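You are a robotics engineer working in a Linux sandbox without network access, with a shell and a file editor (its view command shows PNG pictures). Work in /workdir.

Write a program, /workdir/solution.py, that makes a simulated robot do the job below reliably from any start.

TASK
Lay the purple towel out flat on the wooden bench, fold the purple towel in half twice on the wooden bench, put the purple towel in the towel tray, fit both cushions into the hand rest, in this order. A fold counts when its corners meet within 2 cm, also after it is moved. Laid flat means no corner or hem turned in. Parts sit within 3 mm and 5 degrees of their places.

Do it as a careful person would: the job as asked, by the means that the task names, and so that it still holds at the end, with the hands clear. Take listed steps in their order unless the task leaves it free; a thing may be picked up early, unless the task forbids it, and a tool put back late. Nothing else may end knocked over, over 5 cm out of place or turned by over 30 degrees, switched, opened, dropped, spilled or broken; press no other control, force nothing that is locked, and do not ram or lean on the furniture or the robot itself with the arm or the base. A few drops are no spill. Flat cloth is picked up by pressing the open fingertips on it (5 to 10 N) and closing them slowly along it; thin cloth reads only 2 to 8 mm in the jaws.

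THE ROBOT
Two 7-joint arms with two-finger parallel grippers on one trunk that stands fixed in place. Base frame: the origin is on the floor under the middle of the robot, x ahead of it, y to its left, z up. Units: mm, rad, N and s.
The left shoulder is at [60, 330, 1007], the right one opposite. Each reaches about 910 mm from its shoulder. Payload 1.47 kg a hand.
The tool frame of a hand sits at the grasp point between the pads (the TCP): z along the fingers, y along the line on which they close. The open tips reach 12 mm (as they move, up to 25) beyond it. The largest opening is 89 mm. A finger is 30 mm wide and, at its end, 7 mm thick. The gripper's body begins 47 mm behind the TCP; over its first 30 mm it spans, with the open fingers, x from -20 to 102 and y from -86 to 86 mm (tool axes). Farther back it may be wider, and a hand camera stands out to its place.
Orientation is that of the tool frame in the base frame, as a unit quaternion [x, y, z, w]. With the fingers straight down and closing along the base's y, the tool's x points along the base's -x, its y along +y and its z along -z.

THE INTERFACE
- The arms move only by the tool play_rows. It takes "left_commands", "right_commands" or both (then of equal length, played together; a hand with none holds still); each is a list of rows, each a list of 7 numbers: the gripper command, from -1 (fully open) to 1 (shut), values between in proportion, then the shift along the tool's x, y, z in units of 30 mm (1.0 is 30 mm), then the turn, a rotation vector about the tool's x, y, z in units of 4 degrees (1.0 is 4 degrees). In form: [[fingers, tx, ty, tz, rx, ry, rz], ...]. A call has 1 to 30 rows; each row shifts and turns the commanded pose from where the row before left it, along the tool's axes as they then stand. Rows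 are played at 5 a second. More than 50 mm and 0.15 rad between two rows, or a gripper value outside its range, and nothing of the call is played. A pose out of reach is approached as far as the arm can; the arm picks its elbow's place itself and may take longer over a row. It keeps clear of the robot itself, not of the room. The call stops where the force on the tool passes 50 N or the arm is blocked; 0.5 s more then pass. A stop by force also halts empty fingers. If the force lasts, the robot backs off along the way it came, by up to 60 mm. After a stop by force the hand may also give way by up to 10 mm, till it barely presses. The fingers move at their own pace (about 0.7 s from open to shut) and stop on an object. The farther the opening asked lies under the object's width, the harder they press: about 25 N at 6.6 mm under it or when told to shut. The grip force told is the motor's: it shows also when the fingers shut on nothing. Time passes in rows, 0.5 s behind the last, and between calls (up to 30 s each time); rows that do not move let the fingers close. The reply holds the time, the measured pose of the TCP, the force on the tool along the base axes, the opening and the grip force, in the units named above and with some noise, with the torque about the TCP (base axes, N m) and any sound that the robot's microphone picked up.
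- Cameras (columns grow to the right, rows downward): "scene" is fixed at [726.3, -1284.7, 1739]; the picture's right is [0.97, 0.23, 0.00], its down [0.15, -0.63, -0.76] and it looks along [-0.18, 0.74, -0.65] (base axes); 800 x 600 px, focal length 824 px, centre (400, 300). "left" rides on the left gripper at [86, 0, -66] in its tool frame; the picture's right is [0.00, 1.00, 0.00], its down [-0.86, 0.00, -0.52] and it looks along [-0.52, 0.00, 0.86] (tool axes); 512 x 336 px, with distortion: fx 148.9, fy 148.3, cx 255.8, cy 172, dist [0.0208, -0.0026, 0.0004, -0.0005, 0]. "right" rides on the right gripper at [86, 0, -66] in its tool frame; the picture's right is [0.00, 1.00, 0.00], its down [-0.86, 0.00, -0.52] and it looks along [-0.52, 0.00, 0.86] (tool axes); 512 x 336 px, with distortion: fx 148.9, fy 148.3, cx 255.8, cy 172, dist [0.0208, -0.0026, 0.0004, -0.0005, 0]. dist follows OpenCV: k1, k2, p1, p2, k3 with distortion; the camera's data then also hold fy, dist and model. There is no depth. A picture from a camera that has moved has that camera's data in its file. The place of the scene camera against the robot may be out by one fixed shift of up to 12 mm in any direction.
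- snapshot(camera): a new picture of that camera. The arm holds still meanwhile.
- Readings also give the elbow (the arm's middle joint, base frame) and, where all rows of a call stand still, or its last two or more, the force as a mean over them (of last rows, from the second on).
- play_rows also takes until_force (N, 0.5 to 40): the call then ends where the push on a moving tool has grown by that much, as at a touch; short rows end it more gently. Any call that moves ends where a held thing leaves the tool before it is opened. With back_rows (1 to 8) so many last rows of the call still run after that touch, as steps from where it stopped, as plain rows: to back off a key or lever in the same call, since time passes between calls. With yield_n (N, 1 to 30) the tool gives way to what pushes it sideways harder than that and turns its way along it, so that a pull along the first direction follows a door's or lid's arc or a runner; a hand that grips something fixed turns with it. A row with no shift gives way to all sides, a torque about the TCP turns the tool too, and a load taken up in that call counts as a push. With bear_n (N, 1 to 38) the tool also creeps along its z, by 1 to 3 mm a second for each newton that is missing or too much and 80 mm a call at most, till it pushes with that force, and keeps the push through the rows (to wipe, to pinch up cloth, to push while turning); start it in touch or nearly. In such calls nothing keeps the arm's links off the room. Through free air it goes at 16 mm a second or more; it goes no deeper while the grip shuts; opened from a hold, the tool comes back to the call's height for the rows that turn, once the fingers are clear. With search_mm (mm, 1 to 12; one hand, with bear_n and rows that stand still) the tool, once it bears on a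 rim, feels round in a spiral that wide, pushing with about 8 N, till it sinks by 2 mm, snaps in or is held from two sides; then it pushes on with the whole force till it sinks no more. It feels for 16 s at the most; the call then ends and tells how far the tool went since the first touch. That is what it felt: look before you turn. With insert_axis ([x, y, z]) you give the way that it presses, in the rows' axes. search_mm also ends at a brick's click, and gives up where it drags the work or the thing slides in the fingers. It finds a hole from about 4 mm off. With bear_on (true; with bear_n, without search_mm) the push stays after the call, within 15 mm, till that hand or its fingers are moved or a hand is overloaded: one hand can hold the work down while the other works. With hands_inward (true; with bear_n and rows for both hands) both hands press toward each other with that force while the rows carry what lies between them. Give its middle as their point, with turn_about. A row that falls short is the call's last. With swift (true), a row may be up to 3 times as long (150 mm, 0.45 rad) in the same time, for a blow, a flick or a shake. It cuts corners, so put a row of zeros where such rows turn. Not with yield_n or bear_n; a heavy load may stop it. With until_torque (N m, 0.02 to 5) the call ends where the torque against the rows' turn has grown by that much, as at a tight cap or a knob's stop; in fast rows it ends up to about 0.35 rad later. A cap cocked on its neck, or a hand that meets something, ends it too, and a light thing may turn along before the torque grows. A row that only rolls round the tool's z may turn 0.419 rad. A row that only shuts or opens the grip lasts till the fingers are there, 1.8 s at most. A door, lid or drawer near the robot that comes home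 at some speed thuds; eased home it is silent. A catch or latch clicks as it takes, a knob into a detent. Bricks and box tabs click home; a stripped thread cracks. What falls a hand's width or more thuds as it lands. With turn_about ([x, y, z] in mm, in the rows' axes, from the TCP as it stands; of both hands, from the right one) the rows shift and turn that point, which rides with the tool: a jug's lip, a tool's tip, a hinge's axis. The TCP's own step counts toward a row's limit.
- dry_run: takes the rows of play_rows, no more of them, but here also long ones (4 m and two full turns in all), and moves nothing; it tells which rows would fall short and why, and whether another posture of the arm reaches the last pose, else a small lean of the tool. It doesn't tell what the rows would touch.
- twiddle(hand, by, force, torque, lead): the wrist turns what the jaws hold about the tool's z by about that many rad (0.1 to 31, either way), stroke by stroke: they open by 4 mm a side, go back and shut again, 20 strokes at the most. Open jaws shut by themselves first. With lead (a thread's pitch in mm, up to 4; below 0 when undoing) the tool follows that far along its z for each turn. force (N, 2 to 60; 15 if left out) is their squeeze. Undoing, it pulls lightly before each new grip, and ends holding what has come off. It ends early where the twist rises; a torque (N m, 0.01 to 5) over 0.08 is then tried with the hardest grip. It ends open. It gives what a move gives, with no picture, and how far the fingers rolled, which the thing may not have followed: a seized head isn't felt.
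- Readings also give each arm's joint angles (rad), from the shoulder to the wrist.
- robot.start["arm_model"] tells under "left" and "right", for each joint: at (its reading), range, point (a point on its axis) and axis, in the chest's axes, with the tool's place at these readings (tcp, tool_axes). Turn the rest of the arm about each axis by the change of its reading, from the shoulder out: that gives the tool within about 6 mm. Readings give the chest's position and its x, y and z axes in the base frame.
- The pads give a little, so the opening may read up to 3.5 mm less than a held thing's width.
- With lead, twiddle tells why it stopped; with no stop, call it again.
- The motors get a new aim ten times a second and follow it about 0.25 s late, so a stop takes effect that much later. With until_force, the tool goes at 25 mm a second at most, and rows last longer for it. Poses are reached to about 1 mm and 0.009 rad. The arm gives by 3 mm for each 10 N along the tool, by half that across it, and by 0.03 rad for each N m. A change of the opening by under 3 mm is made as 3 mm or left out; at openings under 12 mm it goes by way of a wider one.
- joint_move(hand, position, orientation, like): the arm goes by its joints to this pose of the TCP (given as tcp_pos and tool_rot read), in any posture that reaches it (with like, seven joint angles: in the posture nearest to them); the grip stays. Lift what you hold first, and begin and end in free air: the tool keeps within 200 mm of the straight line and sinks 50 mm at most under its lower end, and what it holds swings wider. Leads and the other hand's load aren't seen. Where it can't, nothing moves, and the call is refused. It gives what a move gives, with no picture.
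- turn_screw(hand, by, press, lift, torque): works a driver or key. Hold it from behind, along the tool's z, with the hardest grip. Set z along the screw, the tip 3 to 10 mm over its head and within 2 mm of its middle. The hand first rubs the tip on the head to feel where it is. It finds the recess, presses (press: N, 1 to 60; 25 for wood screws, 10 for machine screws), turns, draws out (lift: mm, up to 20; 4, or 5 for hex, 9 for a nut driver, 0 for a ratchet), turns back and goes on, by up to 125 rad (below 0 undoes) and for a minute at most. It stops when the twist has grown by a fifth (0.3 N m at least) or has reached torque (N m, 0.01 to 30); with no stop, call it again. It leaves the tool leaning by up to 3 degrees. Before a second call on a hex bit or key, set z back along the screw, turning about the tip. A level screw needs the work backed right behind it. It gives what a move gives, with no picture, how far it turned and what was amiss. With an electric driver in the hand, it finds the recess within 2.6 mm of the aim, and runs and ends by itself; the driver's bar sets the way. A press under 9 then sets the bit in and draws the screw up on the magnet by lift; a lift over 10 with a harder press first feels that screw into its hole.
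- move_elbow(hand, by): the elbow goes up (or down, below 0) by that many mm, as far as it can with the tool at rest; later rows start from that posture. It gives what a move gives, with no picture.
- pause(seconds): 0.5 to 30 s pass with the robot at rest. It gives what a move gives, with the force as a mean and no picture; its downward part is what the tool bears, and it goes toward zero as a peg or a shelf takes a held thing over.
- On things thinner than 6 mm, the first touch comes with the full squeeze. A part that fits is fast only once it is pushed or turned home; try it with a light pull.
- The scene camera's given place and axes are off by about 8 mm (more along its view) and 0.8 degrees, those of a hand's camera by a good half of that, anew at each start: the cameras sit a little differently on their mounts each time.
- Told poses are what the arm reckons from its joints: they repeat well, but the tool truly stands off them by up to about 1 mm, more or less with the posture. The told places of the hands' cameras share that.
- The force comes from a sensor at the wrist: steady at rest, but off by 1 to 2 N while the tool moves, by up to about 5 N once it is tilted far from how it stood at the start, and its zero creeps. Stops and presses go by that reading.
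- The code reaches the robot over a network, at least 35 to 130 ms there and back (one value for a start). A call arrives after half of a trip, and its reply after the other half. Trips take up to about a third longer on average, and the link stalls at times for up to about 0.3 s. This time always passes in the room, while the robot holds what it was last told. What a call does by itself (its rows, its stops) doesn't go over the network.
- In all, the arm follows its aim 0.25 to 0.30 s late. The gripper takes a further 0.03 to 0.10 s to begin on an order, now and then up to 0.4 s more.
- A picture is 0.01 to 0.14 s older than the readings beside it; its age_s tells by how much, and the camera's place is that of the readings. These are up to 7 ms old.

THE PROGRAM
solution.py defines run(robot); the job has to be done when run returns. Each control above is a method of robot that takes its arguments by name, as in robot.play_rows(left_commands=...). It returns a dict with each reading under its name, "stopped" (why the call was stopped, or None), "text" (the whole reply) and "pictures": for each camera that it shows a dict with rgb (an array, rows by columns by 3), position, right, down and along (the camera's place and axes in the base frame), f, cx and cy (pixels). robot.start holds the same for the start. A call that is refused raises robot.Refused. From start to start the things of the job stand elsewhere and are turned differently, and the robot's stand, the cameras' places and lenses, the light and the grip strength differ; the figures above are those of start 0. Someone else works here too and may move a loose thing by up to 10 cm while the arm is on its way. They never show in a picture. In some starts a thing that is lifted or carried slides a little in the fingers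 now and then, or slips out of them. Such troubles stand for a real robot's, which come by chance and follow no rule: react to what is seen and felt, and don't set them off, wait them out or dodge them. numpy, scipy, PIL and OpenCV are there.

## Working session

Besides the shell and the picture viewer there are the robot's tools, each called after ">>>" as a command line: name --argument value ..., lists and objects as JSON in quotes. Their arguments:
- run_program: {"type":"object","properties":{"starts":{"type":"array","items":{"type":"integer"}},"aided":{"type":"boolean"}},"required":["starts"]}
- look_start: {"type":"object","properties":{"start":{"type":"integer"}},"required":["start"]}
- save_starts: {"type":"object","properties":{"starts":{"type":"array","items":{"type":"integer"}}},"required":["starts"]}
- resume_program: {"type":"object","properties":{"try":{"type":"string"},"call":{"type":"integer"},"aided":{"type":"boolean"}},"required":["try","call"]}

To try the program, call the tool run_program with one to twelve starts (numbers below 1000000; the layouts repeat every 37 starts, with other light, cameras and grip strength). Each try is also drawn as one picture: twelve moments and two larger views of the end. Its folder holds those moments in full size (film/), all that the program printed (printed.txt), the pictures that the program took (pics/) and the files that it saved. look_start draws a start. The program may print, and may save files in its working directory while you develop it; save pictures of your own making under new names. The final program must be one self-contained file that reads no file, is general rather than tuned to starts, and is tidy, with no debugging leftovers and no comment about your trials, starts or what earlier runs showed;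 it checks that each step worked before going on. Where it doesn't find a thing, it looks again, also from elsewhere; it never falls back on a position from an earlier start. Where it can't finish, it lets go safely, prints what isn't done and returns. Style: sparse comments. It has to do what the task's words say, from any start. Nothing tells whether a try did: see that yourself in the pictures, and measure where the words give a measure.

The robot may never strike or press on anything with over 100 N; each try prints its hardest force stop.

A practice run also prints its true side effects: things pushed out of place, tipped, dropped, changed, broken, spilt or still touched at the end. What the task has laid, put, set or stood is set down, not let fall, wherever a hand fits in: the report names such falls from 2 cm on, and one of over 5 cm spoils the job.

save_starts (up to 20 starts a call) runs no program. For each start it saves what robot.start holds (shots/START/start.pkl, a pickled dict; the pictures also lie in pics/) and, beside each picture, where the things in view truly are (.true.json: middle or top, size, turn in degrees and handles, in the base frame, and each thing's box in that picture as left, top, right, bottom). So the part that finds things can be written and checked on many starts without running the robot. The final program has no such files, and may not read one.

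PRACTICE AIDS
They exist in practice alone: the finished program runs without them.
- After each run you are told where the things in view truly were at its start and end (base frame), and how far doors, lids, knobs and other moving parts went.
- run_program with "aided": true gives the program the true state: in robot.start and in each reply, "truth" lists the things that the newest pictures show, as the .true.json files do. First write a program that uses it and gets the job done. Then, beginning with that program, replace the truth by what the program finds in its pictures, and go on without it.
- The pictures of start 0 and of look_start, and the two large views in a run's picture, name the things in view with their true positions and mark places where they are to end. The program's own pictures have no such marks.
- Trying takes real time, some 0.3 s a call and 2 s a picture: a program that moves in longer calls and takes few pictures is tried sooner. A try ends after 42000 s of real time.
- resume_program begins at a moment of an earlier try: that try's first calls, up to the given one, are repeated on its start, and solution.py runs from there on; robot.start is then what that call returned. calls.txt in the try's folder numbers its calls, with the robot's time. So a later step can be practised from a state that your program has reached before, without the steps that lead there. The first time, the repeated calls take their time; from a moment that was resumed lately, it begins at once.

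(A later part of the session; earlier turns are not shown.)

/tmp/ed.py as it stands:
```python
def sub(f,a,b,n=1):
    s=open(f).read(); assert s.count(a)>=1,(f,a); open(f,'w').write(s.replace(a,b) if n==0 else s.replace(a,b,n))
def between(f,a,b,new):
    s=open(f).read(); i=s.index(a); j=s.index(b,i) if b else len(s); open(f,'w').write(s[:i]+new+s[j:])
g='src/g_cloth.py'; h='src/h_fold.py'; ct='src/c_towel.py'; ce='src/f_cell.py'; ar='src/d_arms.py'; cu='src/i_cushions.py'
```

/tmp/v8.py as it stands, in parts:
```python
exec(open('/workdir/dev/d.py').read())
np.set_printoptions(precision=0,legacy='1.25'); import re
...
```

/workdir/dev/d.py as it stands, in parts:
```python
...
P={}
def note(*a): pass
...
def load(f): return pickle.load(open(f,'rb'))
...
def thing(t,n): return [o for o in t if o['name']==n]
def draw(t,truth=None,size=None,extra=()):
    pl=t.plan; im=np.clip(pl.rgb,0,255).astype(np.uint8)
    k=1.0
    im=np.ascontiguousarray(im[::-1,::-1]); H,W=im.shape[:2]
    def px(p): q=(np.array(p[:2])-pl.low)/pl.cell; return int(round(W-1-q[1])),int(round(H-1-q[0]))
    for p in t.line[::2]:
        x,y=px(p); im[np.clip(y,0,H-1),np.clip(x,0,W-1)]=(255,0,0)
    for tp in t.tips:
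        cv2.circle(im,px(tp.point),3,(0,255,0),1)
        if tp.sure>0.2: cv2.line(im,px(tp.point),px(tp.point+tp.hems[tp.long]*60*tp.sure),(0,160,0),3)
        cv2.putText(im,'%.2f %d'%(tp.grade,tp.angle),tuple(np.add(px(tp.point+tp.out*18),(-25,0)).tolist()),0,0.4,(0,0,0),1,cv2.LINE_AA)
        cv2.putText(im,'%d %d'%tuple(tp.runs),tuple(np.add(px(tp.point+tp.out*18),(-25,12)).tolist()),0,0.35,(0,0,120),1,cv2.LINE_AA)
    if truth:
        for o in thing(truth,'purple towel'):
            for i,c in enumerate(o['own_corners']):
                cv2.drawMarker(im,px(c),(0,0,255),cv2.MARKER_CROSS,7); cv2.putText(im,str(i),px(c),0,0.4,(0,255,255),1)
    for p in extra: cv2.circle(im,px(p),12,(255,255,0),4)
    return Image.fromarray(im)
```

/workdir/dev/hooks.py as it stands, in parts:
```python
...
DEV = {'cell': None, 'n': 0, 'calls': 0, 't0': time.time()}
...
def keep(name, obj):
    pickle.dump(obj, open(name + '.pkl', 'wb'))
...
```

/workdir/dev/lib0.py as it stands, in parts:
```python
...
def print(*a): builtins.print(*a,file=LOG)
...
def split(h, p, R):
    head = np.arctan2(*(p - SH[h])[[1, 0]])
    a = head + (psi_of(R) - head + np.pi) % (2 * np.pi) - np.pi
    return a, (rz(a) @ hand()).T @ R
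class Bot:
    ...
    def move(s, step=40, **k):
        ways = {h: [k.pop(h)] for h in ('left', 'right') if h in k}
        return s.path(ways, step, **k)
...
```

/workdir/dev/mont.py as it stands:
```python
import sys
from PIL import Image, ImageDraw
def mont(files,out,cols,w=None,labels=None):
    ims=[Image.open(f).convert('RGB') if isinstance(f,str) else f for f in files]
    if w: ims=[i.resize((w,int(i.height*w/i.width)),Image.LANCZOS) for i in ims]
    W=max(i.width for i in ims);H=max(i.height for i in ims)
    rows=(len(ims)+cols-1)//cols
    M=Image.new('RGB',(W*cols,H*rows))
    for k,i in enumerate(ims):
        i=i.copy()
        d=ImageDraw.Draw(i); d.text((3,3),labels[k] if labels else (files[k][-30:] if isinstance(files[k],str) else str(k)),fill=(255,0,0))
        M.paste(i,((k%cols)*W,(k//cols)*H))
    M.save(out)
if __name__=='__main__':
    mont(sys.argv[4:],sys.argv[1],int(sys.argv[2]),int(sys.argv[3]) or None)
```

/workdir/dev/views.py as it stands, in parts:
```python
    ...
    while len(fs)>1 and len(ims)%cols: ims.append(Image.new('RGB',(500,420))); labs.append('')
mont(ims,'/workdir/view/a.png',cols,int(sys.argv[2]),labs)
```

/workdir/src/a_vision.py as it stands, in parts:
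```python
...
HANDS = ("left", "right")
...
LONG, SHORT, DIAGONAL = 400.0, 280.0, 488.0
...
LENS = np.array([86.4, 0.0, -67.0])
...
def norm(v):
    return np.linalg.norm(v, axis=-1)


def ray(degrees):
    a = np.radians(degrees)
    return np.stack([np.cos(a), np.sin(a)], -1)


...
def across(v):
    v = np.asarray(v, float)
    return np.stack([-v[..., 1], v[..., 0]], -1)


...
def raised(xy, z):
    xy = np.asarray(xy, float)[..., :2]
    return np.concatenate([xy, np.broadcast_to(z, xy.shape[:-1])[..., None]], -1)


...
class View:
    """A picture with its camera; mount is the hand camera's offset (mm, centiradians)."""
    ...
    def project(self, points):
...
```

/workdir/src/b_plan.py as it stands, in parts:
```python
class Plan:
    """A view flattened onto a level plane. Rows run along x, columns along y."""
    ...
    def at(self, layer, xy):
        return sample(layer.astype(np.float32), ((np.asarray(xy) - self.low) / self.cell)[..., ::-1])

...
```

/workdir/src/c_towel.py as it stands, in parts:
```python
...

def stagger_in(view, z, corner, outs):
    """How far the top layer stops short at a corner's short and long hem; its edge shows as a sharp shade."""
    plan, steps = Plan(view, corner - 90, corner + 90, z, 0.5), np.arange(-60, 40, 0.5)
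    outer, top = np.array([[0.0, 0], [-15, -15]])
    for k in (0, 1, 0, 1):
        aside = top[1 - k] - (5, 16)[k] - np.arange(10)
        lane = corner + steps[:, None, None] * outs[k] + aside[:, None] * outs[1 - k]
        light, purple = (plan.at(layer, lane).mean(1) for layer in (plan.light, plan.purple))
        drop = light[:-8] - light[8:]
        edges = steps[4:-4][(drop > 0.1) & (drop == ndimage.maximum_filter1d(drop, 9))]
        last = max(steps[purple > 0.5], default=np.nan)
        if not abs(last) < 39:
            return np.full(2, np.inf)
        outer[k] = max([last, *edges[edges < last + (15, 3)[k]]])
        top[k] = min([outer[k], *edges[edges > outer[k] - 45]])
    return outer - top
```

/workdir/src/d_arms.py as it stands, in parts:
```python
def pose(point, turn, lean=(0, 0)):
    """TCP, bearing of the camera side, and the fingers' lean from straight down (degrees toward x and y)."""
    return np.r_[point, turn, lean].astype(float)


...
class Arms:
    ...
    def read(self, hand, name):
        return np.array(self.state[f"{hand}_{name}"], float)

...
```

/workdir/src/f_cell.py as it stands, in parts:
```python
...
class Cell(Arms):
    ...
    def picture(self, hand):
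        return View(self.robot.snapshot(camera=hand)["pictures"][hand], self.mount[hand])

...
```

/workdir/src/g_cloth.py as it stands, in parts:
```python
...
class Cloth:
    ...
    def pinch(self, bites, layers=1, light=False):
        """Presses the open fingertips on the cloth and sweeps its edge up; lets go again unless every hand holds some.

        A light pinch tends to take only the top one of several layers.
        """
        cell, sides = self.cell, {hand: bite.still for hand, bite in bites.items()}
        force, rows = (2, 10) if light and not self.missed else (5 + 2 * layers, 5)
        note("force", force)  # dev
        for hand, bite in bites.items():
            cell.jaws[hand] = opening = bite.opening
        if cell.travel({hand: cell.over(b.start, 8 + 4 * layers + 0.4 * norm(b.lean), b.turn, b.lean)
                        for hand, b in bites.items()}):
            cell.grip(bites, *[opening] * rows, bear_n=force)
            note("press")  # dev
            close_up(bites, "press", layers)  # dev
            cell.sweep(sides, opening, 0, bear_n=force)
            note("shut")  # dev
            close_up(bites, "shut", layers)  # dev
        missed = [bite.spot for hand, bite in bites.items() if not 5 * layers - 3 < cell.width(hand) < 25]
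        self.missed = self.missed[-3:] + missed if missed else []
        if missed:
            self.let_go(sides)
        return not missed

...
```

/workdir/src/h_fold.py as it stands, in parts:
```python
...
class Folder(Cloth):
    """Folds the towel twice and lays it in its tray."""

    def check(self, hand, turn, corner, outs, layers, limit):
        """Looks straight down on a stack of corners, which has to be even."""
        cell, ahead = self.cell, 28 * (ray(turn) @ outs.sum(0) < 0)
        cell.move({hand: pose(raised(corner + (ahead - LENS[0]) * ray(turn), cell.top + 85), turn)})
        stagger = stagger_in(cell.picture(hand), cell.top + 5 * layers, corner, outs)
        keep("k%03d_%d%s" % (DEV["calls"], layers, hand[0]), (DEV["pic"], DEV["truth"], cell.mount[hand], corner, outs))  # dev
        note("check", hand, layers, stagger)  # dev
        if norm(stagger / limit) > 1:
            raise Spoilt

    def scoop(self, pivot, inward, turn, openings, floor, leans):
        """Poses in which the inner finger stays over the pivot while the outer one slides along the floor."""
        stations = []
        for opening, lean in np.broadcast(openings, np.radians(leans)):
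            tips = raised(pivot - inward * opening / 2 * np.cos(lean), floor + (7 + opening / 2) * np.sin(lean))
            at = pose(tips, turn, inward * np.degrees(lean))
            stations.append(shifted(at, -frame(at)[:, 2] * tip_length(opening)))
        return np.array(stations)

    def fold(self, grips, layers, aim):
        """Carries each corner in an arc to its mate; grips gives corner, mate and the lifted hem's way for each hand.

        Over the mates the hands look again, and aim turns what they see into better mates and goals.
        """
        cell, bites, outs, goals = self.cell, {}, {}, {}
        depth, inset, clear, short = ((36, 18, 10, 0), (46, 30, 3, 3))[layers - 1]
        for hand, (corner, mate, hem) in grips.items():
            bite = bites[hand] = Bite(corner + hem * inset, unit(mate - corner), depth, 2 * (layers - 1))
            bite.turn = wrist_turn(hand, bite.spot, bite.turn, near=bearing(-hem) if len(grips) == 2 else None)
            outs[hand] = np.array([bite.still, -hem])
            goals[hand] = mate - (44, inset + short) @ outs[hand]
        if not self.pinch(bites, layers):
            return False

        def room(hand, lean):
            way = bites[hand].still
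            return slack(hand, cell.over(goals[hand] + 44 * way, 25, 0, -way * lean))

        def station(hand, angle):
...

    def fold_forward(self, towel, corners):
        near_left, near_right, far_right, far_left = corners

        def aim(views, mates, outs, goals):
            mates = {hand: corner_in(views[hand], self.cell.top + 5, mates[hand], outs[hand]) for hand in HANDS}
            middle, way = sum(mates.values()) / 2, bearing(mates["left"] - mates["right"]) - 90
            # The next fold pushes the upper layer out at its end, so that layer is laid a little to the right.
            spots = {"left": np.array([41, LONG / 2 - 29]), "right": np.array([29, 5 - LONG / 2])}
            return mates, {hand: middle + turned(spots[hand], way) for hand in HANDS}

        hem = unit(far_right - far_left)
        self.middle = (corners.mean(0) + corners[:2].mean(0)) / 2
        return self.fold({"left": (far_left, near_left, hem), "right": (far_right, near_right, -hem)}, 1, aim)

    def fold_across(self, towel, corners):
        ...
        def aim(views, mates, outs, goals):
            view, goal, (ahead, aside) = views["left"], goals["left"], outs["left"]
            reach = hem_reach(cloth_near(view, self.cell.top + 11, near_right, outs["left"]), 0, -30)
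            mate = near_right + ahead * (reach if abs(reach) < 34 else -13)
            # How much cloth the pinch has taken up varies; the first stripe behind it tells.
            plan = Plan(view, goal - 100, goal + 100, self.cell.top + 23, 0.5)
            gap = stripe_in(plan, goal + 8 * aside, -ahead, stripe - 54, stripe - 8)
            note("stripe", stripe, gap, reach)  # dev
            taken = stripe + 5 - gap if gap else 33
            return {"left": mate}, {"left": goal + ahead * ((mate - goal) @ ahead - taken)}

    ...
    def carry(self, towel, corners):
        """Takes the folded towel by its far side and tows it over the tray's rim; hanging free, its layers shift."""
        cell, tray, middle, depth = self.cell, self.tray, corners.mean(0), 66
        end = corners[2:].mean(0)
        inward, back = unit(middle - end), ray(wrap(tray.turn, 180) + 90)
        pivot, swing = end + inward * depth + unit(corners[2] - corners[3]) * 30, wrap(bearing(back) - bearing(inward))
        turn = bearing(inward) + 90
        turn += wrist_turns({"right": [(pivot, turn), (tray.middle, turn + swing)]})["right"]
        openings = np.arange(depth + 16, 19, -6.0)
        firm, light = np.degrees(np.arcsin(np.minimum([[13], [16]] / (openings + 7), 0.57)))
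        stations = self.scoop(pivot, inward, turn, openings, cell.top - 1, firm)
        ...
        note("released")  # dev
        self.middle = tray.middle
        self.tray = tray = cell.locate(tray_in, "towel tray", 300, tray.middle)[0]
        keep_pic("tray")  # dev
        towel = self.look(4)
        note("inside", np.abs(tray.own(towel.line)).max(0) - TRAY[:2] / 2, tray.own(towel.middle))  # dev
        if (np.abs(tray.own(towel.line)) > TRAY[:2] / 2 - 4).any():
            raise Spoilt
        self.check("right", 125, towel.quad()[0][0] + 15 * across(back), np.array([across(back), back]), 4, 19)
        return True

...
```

```bash
cd /workdir && python3 dev/cb.py 1 029 | grep -v ' down \| opened\| in '; python3 dev/cb.py - 041 | grep -v ' down \| opened\| in ';  python3 dev/cd.py 029 041 042
```

```text
2-1, 3-2, 4-3 (u,v), width
62     0         5 [  4.2   2.    5.4  10.8 -11.6  -3.2   0. ] [1.3 0.9 1.  1.7 1.4 2.5 0. ]
62     shut      5 [  4.2   2.2   5.2  10.8 -12.2  -3.2  16.6] [0.8 0.7 1.2 1.3 1.  2.4 2.3]
62     turned    5 [  3.8   1.4   6.6  10.9 -14.9   0.1  14. ] [0.7 0.9 1.7 2.4 1.9 2.6 0.8]
62     gate      5 [  3.9   0.4   5.2  11.7 -14.5   1.7  14. ] [1.1 3.6 1.7 1.9 1.6 2.5 0.8]
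62     over      5 [  3.3  -3.    5.1  14.3 -17.5   3.4  14. ] [1.9 6.4 1.6 5.4 1.8 2.3 0.7]
62     released  5 [  3.1  -3.4   4.3  13.1 -17.3  -2.   65.9] [2.1 6.6 2.  4.5 1.8 2.  0.4]
71     0         7 [ -0.1   0.1   9.3  10.6 -13.6  -1.4   0. ] [4.6 4.  4.1 2.1 1.5 3.5 0. ]
71     shut      7 [ -0.7   0.2   9.3  11.2 -14.1  -2.3  15.7] [4.2 3.9 4.  2.4 1.6 2.7 0.8]
71     turned    7 [ -0.4   0.5  10.   12.  -16.1   0.7  14.3] [4.6 4.  3.8 3.1 1.8 3.8 0.9]
71     gate      7 [ -1.1   0.2   9.6  13.2 -17.4   3.8  14.3] [4.5 6.  3.5 2.2 2.4 2.8 0.9]
71     over      7 [ -2.1  -1.6   7.5  16.6 -18.7   4.   14.3] [4.2 7.3 4.6 3.9 2.5 4.5 0.9]
71     released  7 [ -2.1  -3.2   6.3  14.3 -16.9  -3.2  74.6] [3.9 8.3 4.7 4.2 3.2 4.5 0.3]
2-1, 3-2, 4-3 (u,v), width
       0         18 [  3.9   1.2   7.7   0.3 -12.2  -3.2   0. ] [3.1 2.3 5.2 3.  2.6 2.4 0. ]
       shut      18 [  3.9   1.1   7.7   0.9 -14.1  -2.7  16.8] [3.  2.6 5.3 3.2 3.4 2.8 2.3]
       turned    18 [  3.6   0.6   7.3   1.2 -15.9   3.3  13.6] [2.4 2.9 4.7 2.9 4.9 4.2 1.1]
       gate      18 [  4.    1.1   8.8   3.  -14.5   5.   13.5] [2.4 3.9 4.5 3.1 4.6 4.5 1.1]
       over      18 [  3.4  -2.3   9.5   3.6 -16.9  11.1  13.5] [4.3 7.2 4.8 3.2 3.8 3.8 1.1]
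       released  18 [  2.2  -4.3   6.    0.6 -18.    0.5  69.8] [3.8 8.7 5.3 2.7 5.7 4.8 0.3]
 0 u43 -15 -15 -15 -15 -14 -14 -10 -10 | u32  11  10  10   5   5 | v21   7   7   8   8   4   3 | w  16  14 fromstack  61 115 F3.3 z [ 3  7 13 27]
 3 u43 -11 -11 -11 -13 -14 -15 -14 -14 | u32   6   6   9   7   5 | v21   1   2   1   2  -1   0 | w  20  15 fromstack  55 121 F5.1 z [ 3  9 15 28]
 6 u43 -12 -12 -13 -15 -20 -18 -19 -17 | u32   5   6   6   4   2 | v21  -3  -3  -2  -9 -12 -15 | w  16  14 fromstack  56 114 F3.4 z [ 3  8 16 29]
10 u43 -10 -10 -12 -13 -14 -16 -17 -17 | u32   7   7   8   7   7 | v21   1   1   0  -7 -15 -16 | w  17  14 fromstack  56 116 F4.2 z [ 3  8 19 29]
15 u43 -14 -15 -15 -17 -17 -20 -20 -19 | u32  14  14  14  15  14 | v21  -4  -3  -3  -2  -5 -10 | w  15  14 fromstack  64 109 F2.7 z [ 3  9 17 23]
17 u43 -11 -11 -12 -18 -17 -20 -19 -19 | u32   5   4   5   4   4 | v21   3   3   3   3   3   2 | w  14  13 fromstack  56 118 F4.6 z [ 3  9 14 23]
26 u43 -14 -13 -13 -14 -15 -17 -19 -19 | u32   6   5   7   5   4 | v21  -5  -5  -5  -7 -11 -12 | w  14  13 fromstack  58 115 F3.1 z [ 3  9 17 28]
28 u43 -12 -13 -14 -15 -18 -22 -18 -17 | u32   8   9   9   3   3 | v21   1   0   0   2   4   3 | w  16  15 fromstack  48 110 F3.7 z [ 3  8 12 19]
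31 u43 -14 -13 -14 -16 -15 -19 -17 -17 | u32   5   5   5   4   1 | v21   3   3   2   2   2   1 | w  14  13 fromstack  53 116 F4.2 z [ 4 11 17 24]
32 u43 -12 -12 -12 -18 -16 -18 -16 -17 | u32   5   5   7   6   3 | v21   2   2   2   4   2   0 | w  16  15 fromstack  54 110 F2.4 z [ 3 10 15 29]
33 u43 -12 -12 -12 -14 -12 -17 -18 -19 | u32   4   4   6   3   5 | v21   2   2   1   2  -4  -4 | w  18  15 fromstack  58 118 F2.9 z [ 3 10 14 28]
33 u43 -16 -16 -17 -19 -21 -22 -19 -20 | u32  16  16  17  14  13 | v21   3   3   2   5   7   8 | w  16  16 fromstack  55 105 F2.3 z [ 3  8 21 30]
 0 u43 -10 -10 -12 -14 -14 -21 -21 -19 | u32   3   3   3   6   2 | v21   0   0   1  -0  -1  -6 | w  15  14 fromstack  60 113 F4.5 z [ 3 12 19 22]
 0 u43 -12 -13 -15 -11 -11 -16 -11 -10 | u32   3   3   2   5   2 | v21   2   2   3   3  -0  -0 | w  16  14 fromstack  62 113 F4.8 z [ 3  8 23 28]
 3 u43 -12 -12 -13 -16 -16 -23 -22 -21 | u32   6   7   6   7   6 | v21   3   3   3   5   5   4 | w  20  15 fromstack  50 120 F4.1 z [ 4 10 18 36]
 3 u43 -10 -11 -12 -11 -10  -9  -9  -8 | u32   5   6   3   6   3 | v21  -2  -2  -2  -8 -26 -34 | w  15  11 fromstack  76 105 F2.9 z [ 3  8 21 25]
 6 u43  -9  -9 -10 -22 -19 -23 -23 -23 | u32   4   4   3   8   3 | v21  -3  -4  -3  -1   0  -3 | w  18  14 fromstack  52 117 F3.2 z [ 3 12 19 30]
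 6 u43 -17 -17 -18 -24 -20 -22 -28 -27 | u32  20  20  18  20  18 | v21   5   6   5   7   4   3 | w  20  14 fromstack  47 119 F3.9 z [ 3  8 15 36]
10 u43 -11 -11 -15 -16 -16 -18 -18 -17 | u32   5   5   4   4   1 | v21   0  -1   0   3   2   1 | w  14  14 fromstack  64 110 F3.6 z [ 4 11 20 31]
10 u43 -15 -15 -23 -30 -30 -27 -33 -31 | u32   5   6   6   8   8 | v21  -2  -2  -4  -3 -13 -13 | w  13  11 fromstack  66 112 F4.4 z [ 3  7 21 23]
15 u43 -14 -14 -15 -14 -13 -16 -14 -14 | u32   7   8   5   5   1 | v21   6   6   6   7   3   3 | w  18  14 fromstack  63 113 F5. z [ 3  8 22 28]
17 u43 -10 -10  -9 -10 -10 -15 -10 -10 | u32   5   5   6   6   4 | v21   4   4   5   6   6   3 | w  20  14 fromstack  54 113 F4.4 z [ 3  8 24 29]
28 u43 -12 -13 -16 -22 -20 -21 -23 -21 | u32   9   8   7   9   6 | v21   3   3   5   7   5   3 | w  17  13 fromstack  56 116 F5.2 z [ 3  8 15 28]
28 u43 -16 -17 -16 -18 -14 -20 -25 -23 | u32  22  22  20  23  19 | v21   0   0   0  -2  -9 -11 | w  15  13 fromstack  65 107 F5.2 z [ 3  8 18 28]
33 u43 -13 -14 -12  -9  -9 -14 -16 -13 | u32  10  10   9  13   9 | v21   1   1   0   3   3   1 | w  18  15 fromstack  51 114 F3.3 z [ 3  9 15 34]
54 u43  -9  -9  -9 -14 -15 -22 -24 -21 | u32  10   9  10  13  12 | v21   0  -0  -0  -1  -3  -7 | w  14  14 fromstack  55 110 F2.7 z [ 3  9 13 29]
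63 u43  -8  -9 -12 -14 -13 -19 -21 -19 | u32   2   1   2   5   3 | v21   1   0   1   0  -1  -5 | w  14  13 fromstack  56 113 F5.7 z [ 3  9 13 19]
63 u43 -16 -17 -16 -15 -12 -15 -15 -13 | u32   6   5   6   7   3 | v21   0   0  -1   0  -4  -5 | w  18  14 fromstack  58 113 F5.4 z [ 3  8 15 31]
71 u43 -12 -13 -18 -15 -14 -17 -15 -15 | u32   7   7   5   5   4 | v21   2   2   2   3   1  -0 | w  18  14 fromstack  56 115 F3.7 z [ 3  9 17 27]
71 u43 -14 -13 -13 -16 -15 -16 -16 -15 | u32   9   9  10   8   1 | v21   1   2   2   3  -1  -3 | w  18  15 fromstack  73 104 F3.5 z [ 3 12 29 28]
 1 u43 -15 -15 -15 -24 -22 -21 -21 -19 | u32  10  11  10  11   5 | v21  -1  -2  -3  -3 -12 -15 | w  15  12 fromstack  54 113 F5.7 z [ 3  9 22 21]
 2 u43  -7  -7  -9 -11 -11 -14 -13 -13 | u32   2   3   3   4   1 | v21  -1  -3  -3   1  -1  -1 | w  18  14 fromstack  47 116 F3.8 z [ 3  7 13 24]
 7 u43  -6  -6 -13 -15 -13 -11 -18 -17 | u32   8   8   6  14  11 | v21  -2  -2  -1 -11 -19 -28 | w  12  10 fromstack  52 115 F4.1 z [ 4 14 19 30]
 8 u43  -8  -8  -8 -15 -14 -20 -19 -18 | u32   4   5   3   3   0 | v21  -2  -1  -2   0   0  -1 | w  16  14 fromstack  49 117 F3.6 z [ 3  8 14 32]
 9 u43  -7  -7 -10 -12  -7  -8 -12 -10 | u32   5   5   4   5   0 | v21  -5  -5  -5 -23 -24 -25 | w  14  12 fromstack  57 112 F4. z [ 3  8 14 32]
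11 u43   0  -1   0  -4  -2  -7  -7  -7 | u32   0   1   0   0  -3 | v21  -2  -2  -2   0  -0  -1 | w  19  14 fromstack  49 116 F4. z [ 4  9 15 31]
12 u43  -9  -9 -11 -11 -10 -16 -18 -15 | u32   7   6   5  10   6 | v21  -4  -3  -3  -3 -11 -15 | w  16  13 fromstack  46 116 F3.3 z [ 3  6 15 31]
13 u43 -19 -19 -19 -15 -15 -16 -19 -17 | u32  17  17  16  15  14 | v21   0   0  -1   2  -1  -2 | w  18  15 fromstack  52 112 F3.9 z [ 3  8 15 32]
14 u43  -3  -4  -8 -20 -19 -21 -28 -26 | u32   3   4   2   3   2 | v21  -3  -4  -5  -7 -21 -25 | w  17  14 fromstack  57 114 F3.5 z [ 3 12 19 30]
16 u43  -9  -9 -10 -16 -15 -20 -21 -20 | u32   6   6   6   8   5 | v21  -1  -2  -3  -0   0  -1 | w  19  16 fromstack  41 119 F4.8 z [ 3  9 17 29]
```

```bash
cd /workdir && cat /tmp/v8.py; cat > /tmp/v20.py <<'EOF'
exec(open('/workdir/dev/d.py').read())
ims=[]
for f in sorted(glob.glob('/workdir/runs/042*/k*_4r.pkl')):
    p,t,m,corner,outs=load(f); v=View(p,m); C=np.array(thing(t,'purple towel')[0]['own_corners'],float)
    a,b=np.meshgrid(np.arange(-70,30,.3),np.arange(30,-70,-.3)); Q=raised(corner+a[...,None]*outs[0]+b[...,None]*outs[1],760)
    uv=v.project(Q).astype(np.float32); im=np.clip(cv2.remap(v.rgb,uv[...,0],uv[...,1],cv2.INTER_CUBIC)*1.3,0,255).astype(np.uint8)
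    k=int(np.argmin(C[:,2]))
    if C[k,2]>750: k=int(np.argmax(C[:,2]))^1
    for n,i in enumerate([k,3-k,(3-k)^1,k^1]):
        q=(C[i,:2]-corner)@outs.T; px=(int((q[0]+70)/.3),int((30-q[1])/.3)); cv2.circle(im,px,2,(0,255,0),-1); cv2.putText(im,str(n+1),px,0,.5,(255,255,0),1)
    cv2.putText(im,f.split('/')[3],(5,15),0,.5,(0,0,0),1); ims.append(im)
Image.fromarray(np.vstack([np.hstack(ims[i:i+5]) for i in (0,5)])).save('/workdir/view/a.png')
EOF
python3 /tmp/v20.py
```

```text
exec(open('/workdir/dev/d.py').read())
np.set_printoptions(precision=0,legacy='1.25'); import re
R={}
for r in sys.argv[1:]:
  for f in sorted(glob.glob('/workdir/runs/%s*/k*.pkl'%r)):
    p,t,m,corner,outs=load(f); v=View(p,m); layers=int(f[-6]); C=np.array(thing(t,'purple towel')[0]['own_corners'],float)
    S=C[np.argsort(norm(C[:,:2]-corner))[:layers]]; S=S[np.argsort(S[:,2])]; Q=S[:,:2]@outs.T
    R.setdefault(f[-6:-4],[]).append(re.sub(r'\[ +','[',re.sub(r' +',' ','%s %s %s'%(f.split('start')[1].split('/')[0],Q.max(0)-Q[-1],stagger_in(v,740+5*layers,corner,outs))).replace('.','')).ljust(20))
for k,L in R.items():
    print(k)
    for i in range(0,len(L),7): print('  ',*L[i:i+7])
```

View /workdir/view/a.png

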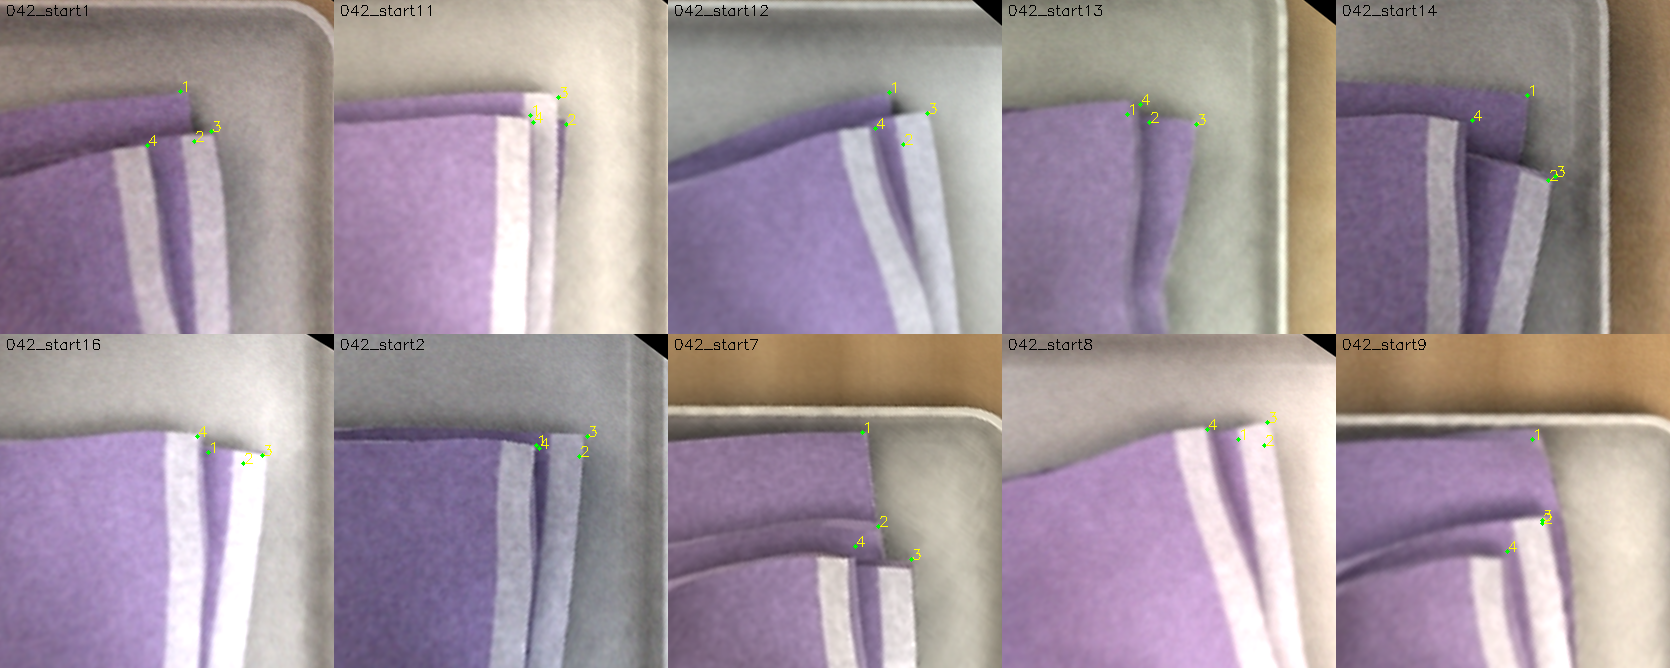

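```bash
cd /workdir && cat > /tmp/v21.py <<'EOF'
exec(open('/workdir/dev/d.py').read())
np.set_printoptions(precision=0,legacy='1.25',suppress=True); import re,inspect
src=open('/workdir/src/c_towel.py').read(); src=src[src.index('def stagger_in'):].replace('return outer - top','return outer, top').replace('np.full(2, np.inf)','np.full((2,2), np.inf)'); exec(src)
E={}
for r in sys.argv[1:]:
  for f in sorted(glob.glob('/workdir/runs/%s*/k*.pkl'%r)):
    p,t,m,corner,outs=load(f); v=View(p,m); layers=int(f[-6]); C=np.array(thing(t,'purple towel')[0]['own_corners'],float)
    S=C[np.argsort(norm(C[:,:2]-corner))[:layers]]; S=S[np.argsort(S[:,2])]; Q=(S[:,:2]-corner)@outs.T
    outer,top=stagger_in(v,740+5*layers,corner,outs); k=f[-6:-4]; tag=f.split('start')[1].split('/')[0]
    if k[0]=='2': E.setdefault(k,[]).append([*(top-(Q[1]-Q[0])),*Q[0]])
    if k=='2r': lead=top[0]; tl=(Q[1]-Q[0])[0]
    if k=='4l' and r=='042':
        print(tag,'lead %.0f true %.0f | at fold2 L2-L1 %.0f | outer'%(lead,tl,Q[1,0]-Q[0,0]),outer,'top',top,'true',*Q,'est out-L1 %.0f true %.0f'%(outer[0]+max(lead,0),Q[:,0].max()-Q[0,0]))
for k,e in E.items(): e=np.array(e); print(k,len(e),np.median(e,0).round(1).tolist(),e.std(0).round(1).tolist(),np.sort(e[:,0]),np.sort(e[:,1]))
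EOF
python3 /tmp/v21.py 041 042
```

```text
1 lead 12 true 9 | at fold2 L2-L1 10 | outer [ 7. -9.] top [ -8. -10.] true [-12.  -7.] [-2. -8.] [ -7. -10.] [ 8. -8.] est out-L1 18 true 20
11 lead 10 true 11 | at fold2 L2-L1 12 | outer [-2. -2.] top [-8. -8.] true [-16.   2.] [-4. -0.] [-4.  2.] [-5. -8.] est out-L1 8 true 12
12 lead 8 true 7 | at fold2 L2-L1 6 | outer [ 4. -4.] top [-11.  -5.] true [-11.  -3.] [-5. -7.] [ 3. -0.] [-7. -6.] est out-L1 12 true 14
13 lead 10 true 7 | at fold2 L2-L1 8 | outer [10.  4.] top [-7.  0.] true [-15.   7.] [-7.  8.] [10.  4.] [-9.  3.] est out-L1 20 true 25
14 lead 7 true 4 | at fold2 L2-L1 4 | outer [0. 0.] top [-6.  0.] true [-6. -2.] [-3. -5.] [ 0. -7.] [-3. -3.] est out-L1 7 true 7
16 lead 14 true 11 | at fold2 L2-L1 10 | outer [6. 0.] top [-8.  0.] true [-12.  -0.] [-2. -3.] [4. 0.] [-5. -1.] est out-L1 20 true 16
2 lead 12 true 13 | at fold2 L2-L1 14 | outer [ 4. -2.] top [-8. -9.] true [-11.  -0.] [ 2. -4.] [ 5. -2.] [ -4. -13.] est out-L1 16 true 16
5 lead 12 true 8 | at fold2 L2-L1 24 | outer [inf inf] top [inf inf] true [23. 10.] [47.  0.] [32. 10.] [32.  5.] est out-L1 inf true 24
7 lead 6 true 4 | at fold2 L2-L1 4 | outer [-0.  0.] top [-12.  -0.] true [-13.  -3.] [-9. -5.] [ -2. -11.] [-7. -4.] est out-L1 5 true 11
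8 lead 12 true 10 | at fold2 L2-L1 10 | outer [ 4. -3.] top [-8. -4.] true [-12.  -4.] [-2. -7.] [ 2. -1.] [-6. -7.] est out-L1 16 true 14
9 lead 4 true 7 | at fold2 L2-L1 7 | outer [ 5. -2.] top [ 5. -2.] true [-10.   2.] [-3. -3.] [ 2. -1.] [-5. -5.] est out-L1 8 true 12
2l 34 [-0.3, -3.4, -0.2, -3.9] [5.9, 4.3, 3.9, 3.6] [-28. -17.  -4.  -3.  -2.  -2.  -2.  -2.  -2.  -2.  -1.  -1.  -1.  -1.  -1.  -0.  -0.  -0.  -0.   0.   0.   0.   1.   1.   2.   2.   2.   2.   2.   2.   3.   4.   4.   7.] [-13. -13. -10. -10.  -8.  -8.  -7.  -6.  -6.  -6.  -5.  -5.  -4.  -4.  -4.  -4.  -4.  -3.  -3.  -3.  -3.  -3.  -2.  -2.  -2.  -2.  -2.  -1.  -0.   0.   1.   3.   4.   7.]
2r 33 [1.5, 3.0, -0.2, 3.6] [2.3, 3.4, 1.7, 3.4] [-4. -3. -1. -1. -1. -1. -1. -1. -0.  0.  0.  0.  1.  1.  1.  1.  1.  1.  2.  2.  2.  2.  3.  3.  3.  3.  3.  3.  3.  4.  5.  6.  6.] [-5. -2. -2.  0.  0.  0.  1.  1.  1.  1.  1.  2.  2.  3.  3.  3.  3.  3.  4.  4.  5.  5.  5.  6.  6.  6.  6.  6.  7.  7.  9. 10. 11.]
```

```bash
cd /workdir && sed -n '/look v05/,$p' runs/042_start5/log.txt | grep -v raise | sed 's/ open .*//' | cut -c1-210; echo; sed -n '/look v04/,/look v05/p' runs/042_start4/log.txt | grep -v raise | sed 's/ open .*//' | cut -c1-210
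```

```text
[70] look v05 area 1.02 [([415, -155], 0.84), ([699, -154], 0.98), ([700, 246], 0.87), ([422, 246], 0.75)]
       T [[695, -150, 748], [699, 242, 751], [427, 245, 743], [422, -149, 746]]
* sides [403.3 282.4 404.2 278.9] 4.5 1.03
* force 7
   TXT[73] elbow [ 289.   351.9 1196. ] [688.6 230.  870.1] [-12.2  41.5  30.4  79.3 -21.9  64.8 111.2]
   TXT[74] elbow [ 310.2  352.  1167. ] [688.2 231.  776.9] [-10.4  48.3  26.3  83.1 -24.3  54.1 112.7]
   TXT[75] elbow [ 314.   351.1 1161.1] [689.3 231.1 767.3] [ -9.9  49.5  25.7  82.6 -24.5  53.4 112.7]
[75] press t=169.4 wall=1197 l [689.3 231.1 767.3  90.2   0.1   0.1] sw21 F[-1.4  0.5  6.9] w47.1 g1 r [ 688.9 -138.   766.5  -89.9   -0.     0.2] sw6 F[-1.  -0.5  6.6] w47.1 g2
       T [[696, -150, 743], [699, 242, 750], [427, 245, 743], [422, -149, 746]]
   TXT[78] elbow [ 301.9  355.9 1178.9] [670.2 230.2 769.5] [-11.5  45.5  26.2  89.6 -23.9  50.  113.5]
[78] shut t=172.1 wall=1231 l [670.2 230.2 769.5  90.2   0.5  -0.3] sw20 F[ 1.6 -0.4  7.3] w7.6 g23 r [ 668.6 -137.3  768.3  -89.7    0.4    0.2] sw5 F[ 0.6 -0.2  6.9] w4.4 g28
       T [[670, -147, 743], [672, 237, 755], [431, 246, 743], [425, -149, 746]]
* lean 22
[81] down t=176.5 wall=1290 l [453.3 228.9 777.9  90.5  21.3   0.5] sw7 F[ 0.  -0.9  0.7] w3.2 g11 r [ 448.8 -137.4  776.9  -90.2   21.4   -0.3] sw3 F[ 0.3 -0.2 -0.5] w4.4 g28
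       T [[459, -147, 754], [452, 236, 779], [432, 246, 743], [426, -149, 746]]
* mate {'left': array([431.5, 246.3]), 'right': array([ 424.9, -148.9])} [array([  6.1, -10.5]), array([-7. , -8.9])]
[84] down t=178.1 wall=1316 l [463.3 219.4 782.5  90.   22.    0. ] sw7 F[ 0.4 -0.5 -0.2] w3.2 g10 r [ 444.3 -147.4  781.5  -90.2   22.1   -0.1] sw3 F[ 0.2 -0.3 -0.1] w4.4 g28
       T [[455, -157, 759], [462, 227, 783], [441, 245, 743], [420, -150, 746]]
* mate {'left': array([440.4, 242.8]), 'right': array([ 419.4, -149.9])} [array([ 7.9, -3.9]), array([-5.5, -3. ])]
[87] down t=179.4 wall=1335 l [471.1 215.  782.8  90.3  22.2   0.2] sw7 F[ 0.6 -0.6 -0.3] w3.2 g11 r [ 440.5 -149.6  782.2  -89.8   22.1    0.1] sw3 F[ 0.2 -0.6 -0.7] w4.4 g28
       T [[451, -159, 759], [470, 223, 783], [449, 243, 743], [414, -151, 746]]
* mate {'left': array([447.4, 241.4]), 'right': array([ 413.9, -151.3])} [array([ 6. , -3.1]), array([-5.5, -1.9])]
[90] drawn t=180.9 wall=1353 l [476.4 212.4 781.1  90.3  22.1   0.1] sw7 F[ 0.3 -0.6 -0.3] w3.2 g11 r [ 433.8 -151.9  782.5  -89.7   22.1    0.1] sw2 F[ 0.5 -0.1 -0.3] w4.4 g28
       T [[444, -162, 759], [475, 220, 782], [452, 241, 743], [408, -152, 746]]
[91] opened t=182.9 wall=1371 l [454.5 211.6 789.3  90.5  21.8   0.2] sw5 F[ 0.5 -0.4 -0.5] w54.3 g0 r [ 411.3 -151.8  789.7  -89.8   21.9    0.1] sw2 F[ 0.4 -0.3  0. ] w55.3 g0
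       T [[407, -160, 751], [448, 229, 753], [451, 242, 743], [409, -152, 745]]
[92] released t=185.3 wall=1378 l [446.6 211.2 864.2  90.1   0.   -0.2] sw2 F[-0.2 -0.2  0. ] w54.3 g0 r [ 403.1 -151.2  863.8  -89.8    0.2   -0.3] sw0 F[-0.1  0.  -0.2] w55.3 g0
       T [[407, -160, 751], [448, 229, 753], [451, 242, 743], [409, -152, 745]]
* check left 2 [14.5  2.5]
* check right 2 [0. 0.]
[101] look v06 area 0.50 [([404, -167], 0.81), ([547, -168], 0.81), ([586, 231], 0.33), ([446, 240], 0.18)]
       T [[407, -160, 751], [448, 229, 753], [451, 242, 743], [409, -152, 745]]
* sides [410.7 142.5 401.  138.1] 5.1 1.03
* force 9
[104] press t=199.9 wall=1431 l [476.2 220.2 766.9  -6.7  -0.4  -2.3] sw4 F[-1.8 -0.7  6.5] w57.2 g2
       T [[407, -160, 751], [448, 228, 754], [452, 241, 743], [409, -152, 745]]
[106] shut t=202.2 wall=1461 l [475.8 195.  771.1  -6.3  -0.1  -1.9] sw4 F[0.8 1.9 9. ] w7.2 g24
       T [[403, -153, 751], [451, 195, 777], [449, 200, 748], [405, -145, 745]]
* lean 20
[108] down t=207.0 wall=1526 l [ 437.8 -138.6  780.9   -6.3    2.2   20. ] sw16 F[ 0.9 -1.3  5.8] w7.2 g23
       T [[402, -150, 749], [412, -141, 785], [412, -125, 759], [403, -143, 742]]
* stripe 90 57.45236927068026 -18.010694175938823
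* mate {'left': array([ 405.3, -150.3])} [array([ 1.1, 10.5])]
[110] down t=208.6 wall=1547 l [ 442.6 -121.8  782.    -6.2    1.9   19.7] sw17 F[1.2 2.8 7.6] w6.8 g22
       T [[400, -157, 751], [417, -123, 787], [417, -109, 760], [401, -149, 745]]
* stripe 90 41.38615747986865 -13.142178310566107
* mate {'left': array([ 404.8, -155.1])} [array([ 1.2, 11.1])]
[112] down t=210.2 wall=1572 l [ 442.1 -114.3  781.7   -6.3    2.1   19.8] sw16 F[0.5 2.5 7.5] w6.8 g22
       T [[394, -153, 750], [417, -115, 786], [417, -101, 760], [396, -146, 745]]
* stripe 90 38.142695186896475 -12.92443597953812
* mate {'left': array([ 404.8, -155.4])} [array([0.3, 3. ])]
[114] drawn t=211.2 wall=1589 l [ 441.7 -113.4  782.4   -6.4    2.4   19.6] sw16 F[ 1.4 -1.1  6.6] w6.8 g22
       T [[394, -153, 750], [416, -115, 787], [416, -100, 761], [396, -145, 745]]
[115] opened t=213.7 wall=1626 l [ 438.8 -135.2  780.9   -6.3    2.    20.2] sw17 F[-0.3  0.7  0.5] w73.5 g0
       T [[392, -186, 751], [413, -180, 798], [406, -159, 798], [393, -177, 745]]
[116] released t=215.3 wall=1644 l [ 438.  -144.1  855.9   -6.4    0.2    0.2] sw17 F[0.1 0.1 0. ] w73.5 g0
       T [[392, -186, 749], [401, -202, 748], [397, -187, 769], [393, -177, 743]]
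* check left 4 [inf inf]
* spoilt 1
[120] end t=220.6 wall=1658
       T [[392, -186, 749], [401, -202, 748], [397, -187, 769], [393, -177, 743]]

[52] look v04 area 1.01 [([432, -170], 0.77), ([701, -165], 0.82), ([705, 232], 0.76), ([424, 235], 0.97)]
       T [[699, -163, 743], [701, 229, 743], [426, 232, 743], [434, -165, 743]]
* sides [406.3 273.5 399.4 280.9] 5.2 1.02
* force 7
[56] press t=122.7 wall=837 l [694.2 216.1 766.4  89.8  -0.   -0.2] sw18 F[-1.   0.   6.5] w47.2 g2 r [ 693.3 -146.6  766.4  -89.4    0.1    0.2] sw6 F[-0.9 -0.6  6.2] w47.6 g1
       T [[699, -163, 743], [703, 229, 743], [426, 232, 743], [434, -165, 743]]
[59] shut t=129.1 wall=922 l [674.4 215.1 768.1  89.8   0.8  -0.2] sw17 F[ 2.  -0.4  6.9] w4.4 g4 r [ 673.3 -146.7  768.   -89.4    0.2    0.2] sw6 F[-0.1 -0.1  7. ] w4.0 g27
       T [[674, -158, 745], [675, 219, 762], [430, 234, 743], [434, -165, 743]]
* lean 22
[62] down t=133.2 wall=974 l [457.2 218.  779.8  89.5  21.3   0.1] sw5 F[-1.1 -1.4  3.3] w4.0 g4 r [ 463.6 -153.   777.1  -88.6   21.6    0.2] sw2 F[-0.6  0.7 -0.1] w2.8 g28
       T [[472, -164, 756], [460, 222, 774], [431, 233, 743], [437, -165, 743]]
* mate {'left': array([430.4, 233.6]), 'right': array([ 434.1, -161.6])} [array([ 3.4, -9.5]), array([-12.4,  -6.4])]
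[65] down t=135.4 wall=998 l [461.7 207.9 780.3  89.8  21.8  -0.2] sw6 F[-0.7 -0.3  1.7] w4.0 g4 r [ 453.4 -159.2  782.3  -89.2   22.     0.3] sw2 F[-0.4  0.2 -0.2] w2.8 g28
       T [[462, -171, 762], [464, 212, 774], [433, 232, 743], [435, -166, 743]]
* mate {'left': array([432.5, 231.6]), 'right': array([ 431.8, -162.1])} [array([ 1.8, -1.7]), array([-2.3, -1.6])]
[68] drawn t=136.4 wall=1010 l [463.8 205.8 781.   89.8  21.8  -0.2] sw6 F[-0.7 -0.2  0.8] w4.0 g4 r [ 452.7 -160.1  782.2  -88.7   21.9    0.5] sw2 F[-0.3  0.2 -0.4] w2.8 g28
       T [[461, -171, 761], [466, 210, 775], [433, 232, 743], [434, -166, 743]]
[69] opened t=138.6 wall=1027 l [442.1 206.3 788.6  89.8  22.2   0.1] sw4 F[-0.8 -0.2 -0.1] w54.8 g0 r [ 429.4 -161.3  788.5  -88.8   22.2    0.7] sw2 F[-0.2 -0.2 -0.3] w54.4 g0
       T [[446, -179, 750], [434, 211, 751], [433, 232, 743], [433, -166, 743]]
[70] released t=141.0 wall=1033 l [434.1 206.4 863.9  89.4  -0.2  -0.1] sw2 F[0.2 0.1 0. ] w54.8 g0 r [ 421.3 -161.3  863.1  -89.    -0.2   -0. ] sw0 F[-0.2 -0.1 -0.1] w54.4 g0
       T [[446, -179, 750], [434, 211, 751], [433, 232, 743], [433, -166, 743]]
* check left 2 [20.5  3.5]
* spoilt 0
[77] look v05 area 0.53 [([432, -164], 0.0), ([448, -185], 0.01), ([575, -175], 0.66), ([573, 233], 0.46), ([432, 234], 0.15)]
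```

```bash
cd /workdir && cat > /tmp/e4.py <<'EOF'
exec(open('/tmp/ed.py').read())
between(ct,'def stagger_in(',None,'''def layer_ends(plan, corner, outs, way, aside):
    """Where the outermost and the top layer end along a lane; the top one's edge shows as a sharp shade."""
    steps = np.arange(-60, 40, 0.5)
    lane = corner + steps[:, None, None] * outs[way] + (aside - np.arange(10))[:, None] * outs[1 - way]
    light, purple = (plan.at(layer, lane).mean(1) for layer in (plan.light, plan.purple))
    drop = light[:-8] - light[8:]
    edges = steps[4:-4][(drop > 0.1) & (drop == ndimage.maximum_filter1d(drop, 9))]
    last = max(steps[purple > 0.5], default=99)
    if abs(last) > 38.5:
        return 99, -99
    outer = max([last, *edges[edges < last + (15, 3)[way]]])
    return outer, min([outer, *edges[edges > outer - 45]])


def stack_in(view, z, corner, outs):
    """How far the outermost and the top layer of a stack reach past a corner, at its short and its long hem."""
    plan = Plan(view, corner - 90, corner + 90, z, 0.5)
    outer, top = np.array([[0.0, 0], [-15, -15]])
    for way in (0, 1, 0, 1):
        outer[way], top[way] = layer_ends(plan, corner, outs, way, top[1 - way] - (5, 16)[way])
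    # A layer that stops well short of the long hem shows only farther in.
    outer[0] = max(outer[0], top[0] + np.subtract(*layer_ends(plan, corner, outs, 0, top[1] - 25)))
    return outer, top
''')
between(h,'    def check(','    def scoop(','''    def check(self, hand, turn, corner, outs, layers, limit, bottom=np.inf):
        """Looks straight down on a stack of corners, which has to be even; bottom is where its hidden layer ends."""
        cell, ahead = self.cell, 28 * (ray(turn) @ outs.sum(0) < 0)
        cell.move({hand: pose(raised(corner + (ahead - LENS[0]) * ray(turn), cell.top + 85), turn)})
        outer, top = stack_in(cell.picture(hand), cell.top + 5 * layers, corner, outs)
        keep("k%03d_%d%s" % (DEV["calls"], layers, hand[0]), (DEV["pic"], DEV["truth"], cell.mount[hand], corner, outs))  # dev
        note("check", hand, layers, outer - top, outer - bottom)  # dev
        if norm((outer - np.minimum(top, bottom)) / limit) > 1:
            raise Spoilt
        return outer

''')
between(h,'''        for hand, bite in bites.items():
            hems, limit''','    def fold_forward(','''        if layers == 1:
            outer = {hand: self.check(hand, bites[hand].turn, mates[hand], outs[hand][::-1], 2, (19, 17), 0)
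                     for hand in HANDS}
            self.overhang = max(outer["right"][0], 0)
        else:
            self.check("left", bites["left"].turn, mates["left"], outs["left"], 4, (18, 25), (-self.overhang, 0))
        return True

''')
sub(h,'''        depth, inset, clear, short = ((36, 18, 10, 0), (46, 30, 3, 3))[layers - 1]''','''        depth, inset, clear = ((36, 18, 10), (46, 30, 3))[layers - 1]''')
sub(h,'(44, inset + short)','(44, inset)')
sub(h,'np.array([41, LONG / 2 - 29]), "right": np.array([29, 5 - LONG / 2])','np.array([38, LONG / 2 - 24.5]), "right": np.array([32, 9.5 - LONG / 2])')
sub(h,'taken = stripe + 5 - gap if gap else 33','taken = stripe + 7 - gap if gap else 35')
sub(h,'corners.mean(0), 66','corners.mean(0), P.get("depth", 72)')
sub(h,'np.array([across(back), back]), 4, 19)','np.array([across(back), back]), 4, (19, 14))')
sub(h,'''    """Folds the towel twice and lays it in its tray."""
''','''    """Folds the towel twice and lays it in its tray."""

    def __init__(self, cell):
        super().__init__(cell)
        self.overhang = 0.0
''')
EOF
python3 /tmp/e4.py; cat > /tmp/v8.py <<'EOF'
exec(open('/workdir/dev/d.py').read())
np.set_printoptions(precision=0,legacy='1.25'); import re
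R={}
for r in sys.argv[1:]:
  for f in sorted(glob.glob('/workdir/runs/%s*/k*.pkl'%r)):
    p,t,m,corner,outs=load(f); v=View(p,m); layers=int(f[-6]); C=np.array(thing(t,'purple towel')[0]['own_corners'],float)
    S=C[np.argsort(norm(C[:,:2]-corner))[:layers]]; S=S[np.argsort(S[:,2])]; Q=S[:,:2]@outs.T
    o,tp=stack_in(v,740+5*layers,corner,outs); D=norm(Q[:,None]-Q).max()
    R.setdefault(f[-6:-4],[]).append(re.sub(r'\[ +','[',re.sub(r' +',' ','%s %s %s D%d'%(f.split('start')[1].split('/')[0],Q.max(0)-Q[-1],o-tp,round(D)))).replace('.','')).ljust(25))
for k,L in R.items():
    print(k)
    for i in range(0,len(L),6): print('  ',*L[i:i+6])
EOF
python3 /tmp/v8.py 041 042
```

```text
  File "/tmp/v8.py", line 9
    R.setdefault(f[-6:-4],[]).append(re.sub(r'\[ +','[',re.sub(r' +',' ','%s %s %s D%d'%(f.split('start')[1].split('/')[0],Q.max(0)-Q[-1],o-tp,round(D)))).replace('.','')).ljust(25))
                                                                                                                                                                                     ^
SyntaxError: unmatched ')'
```

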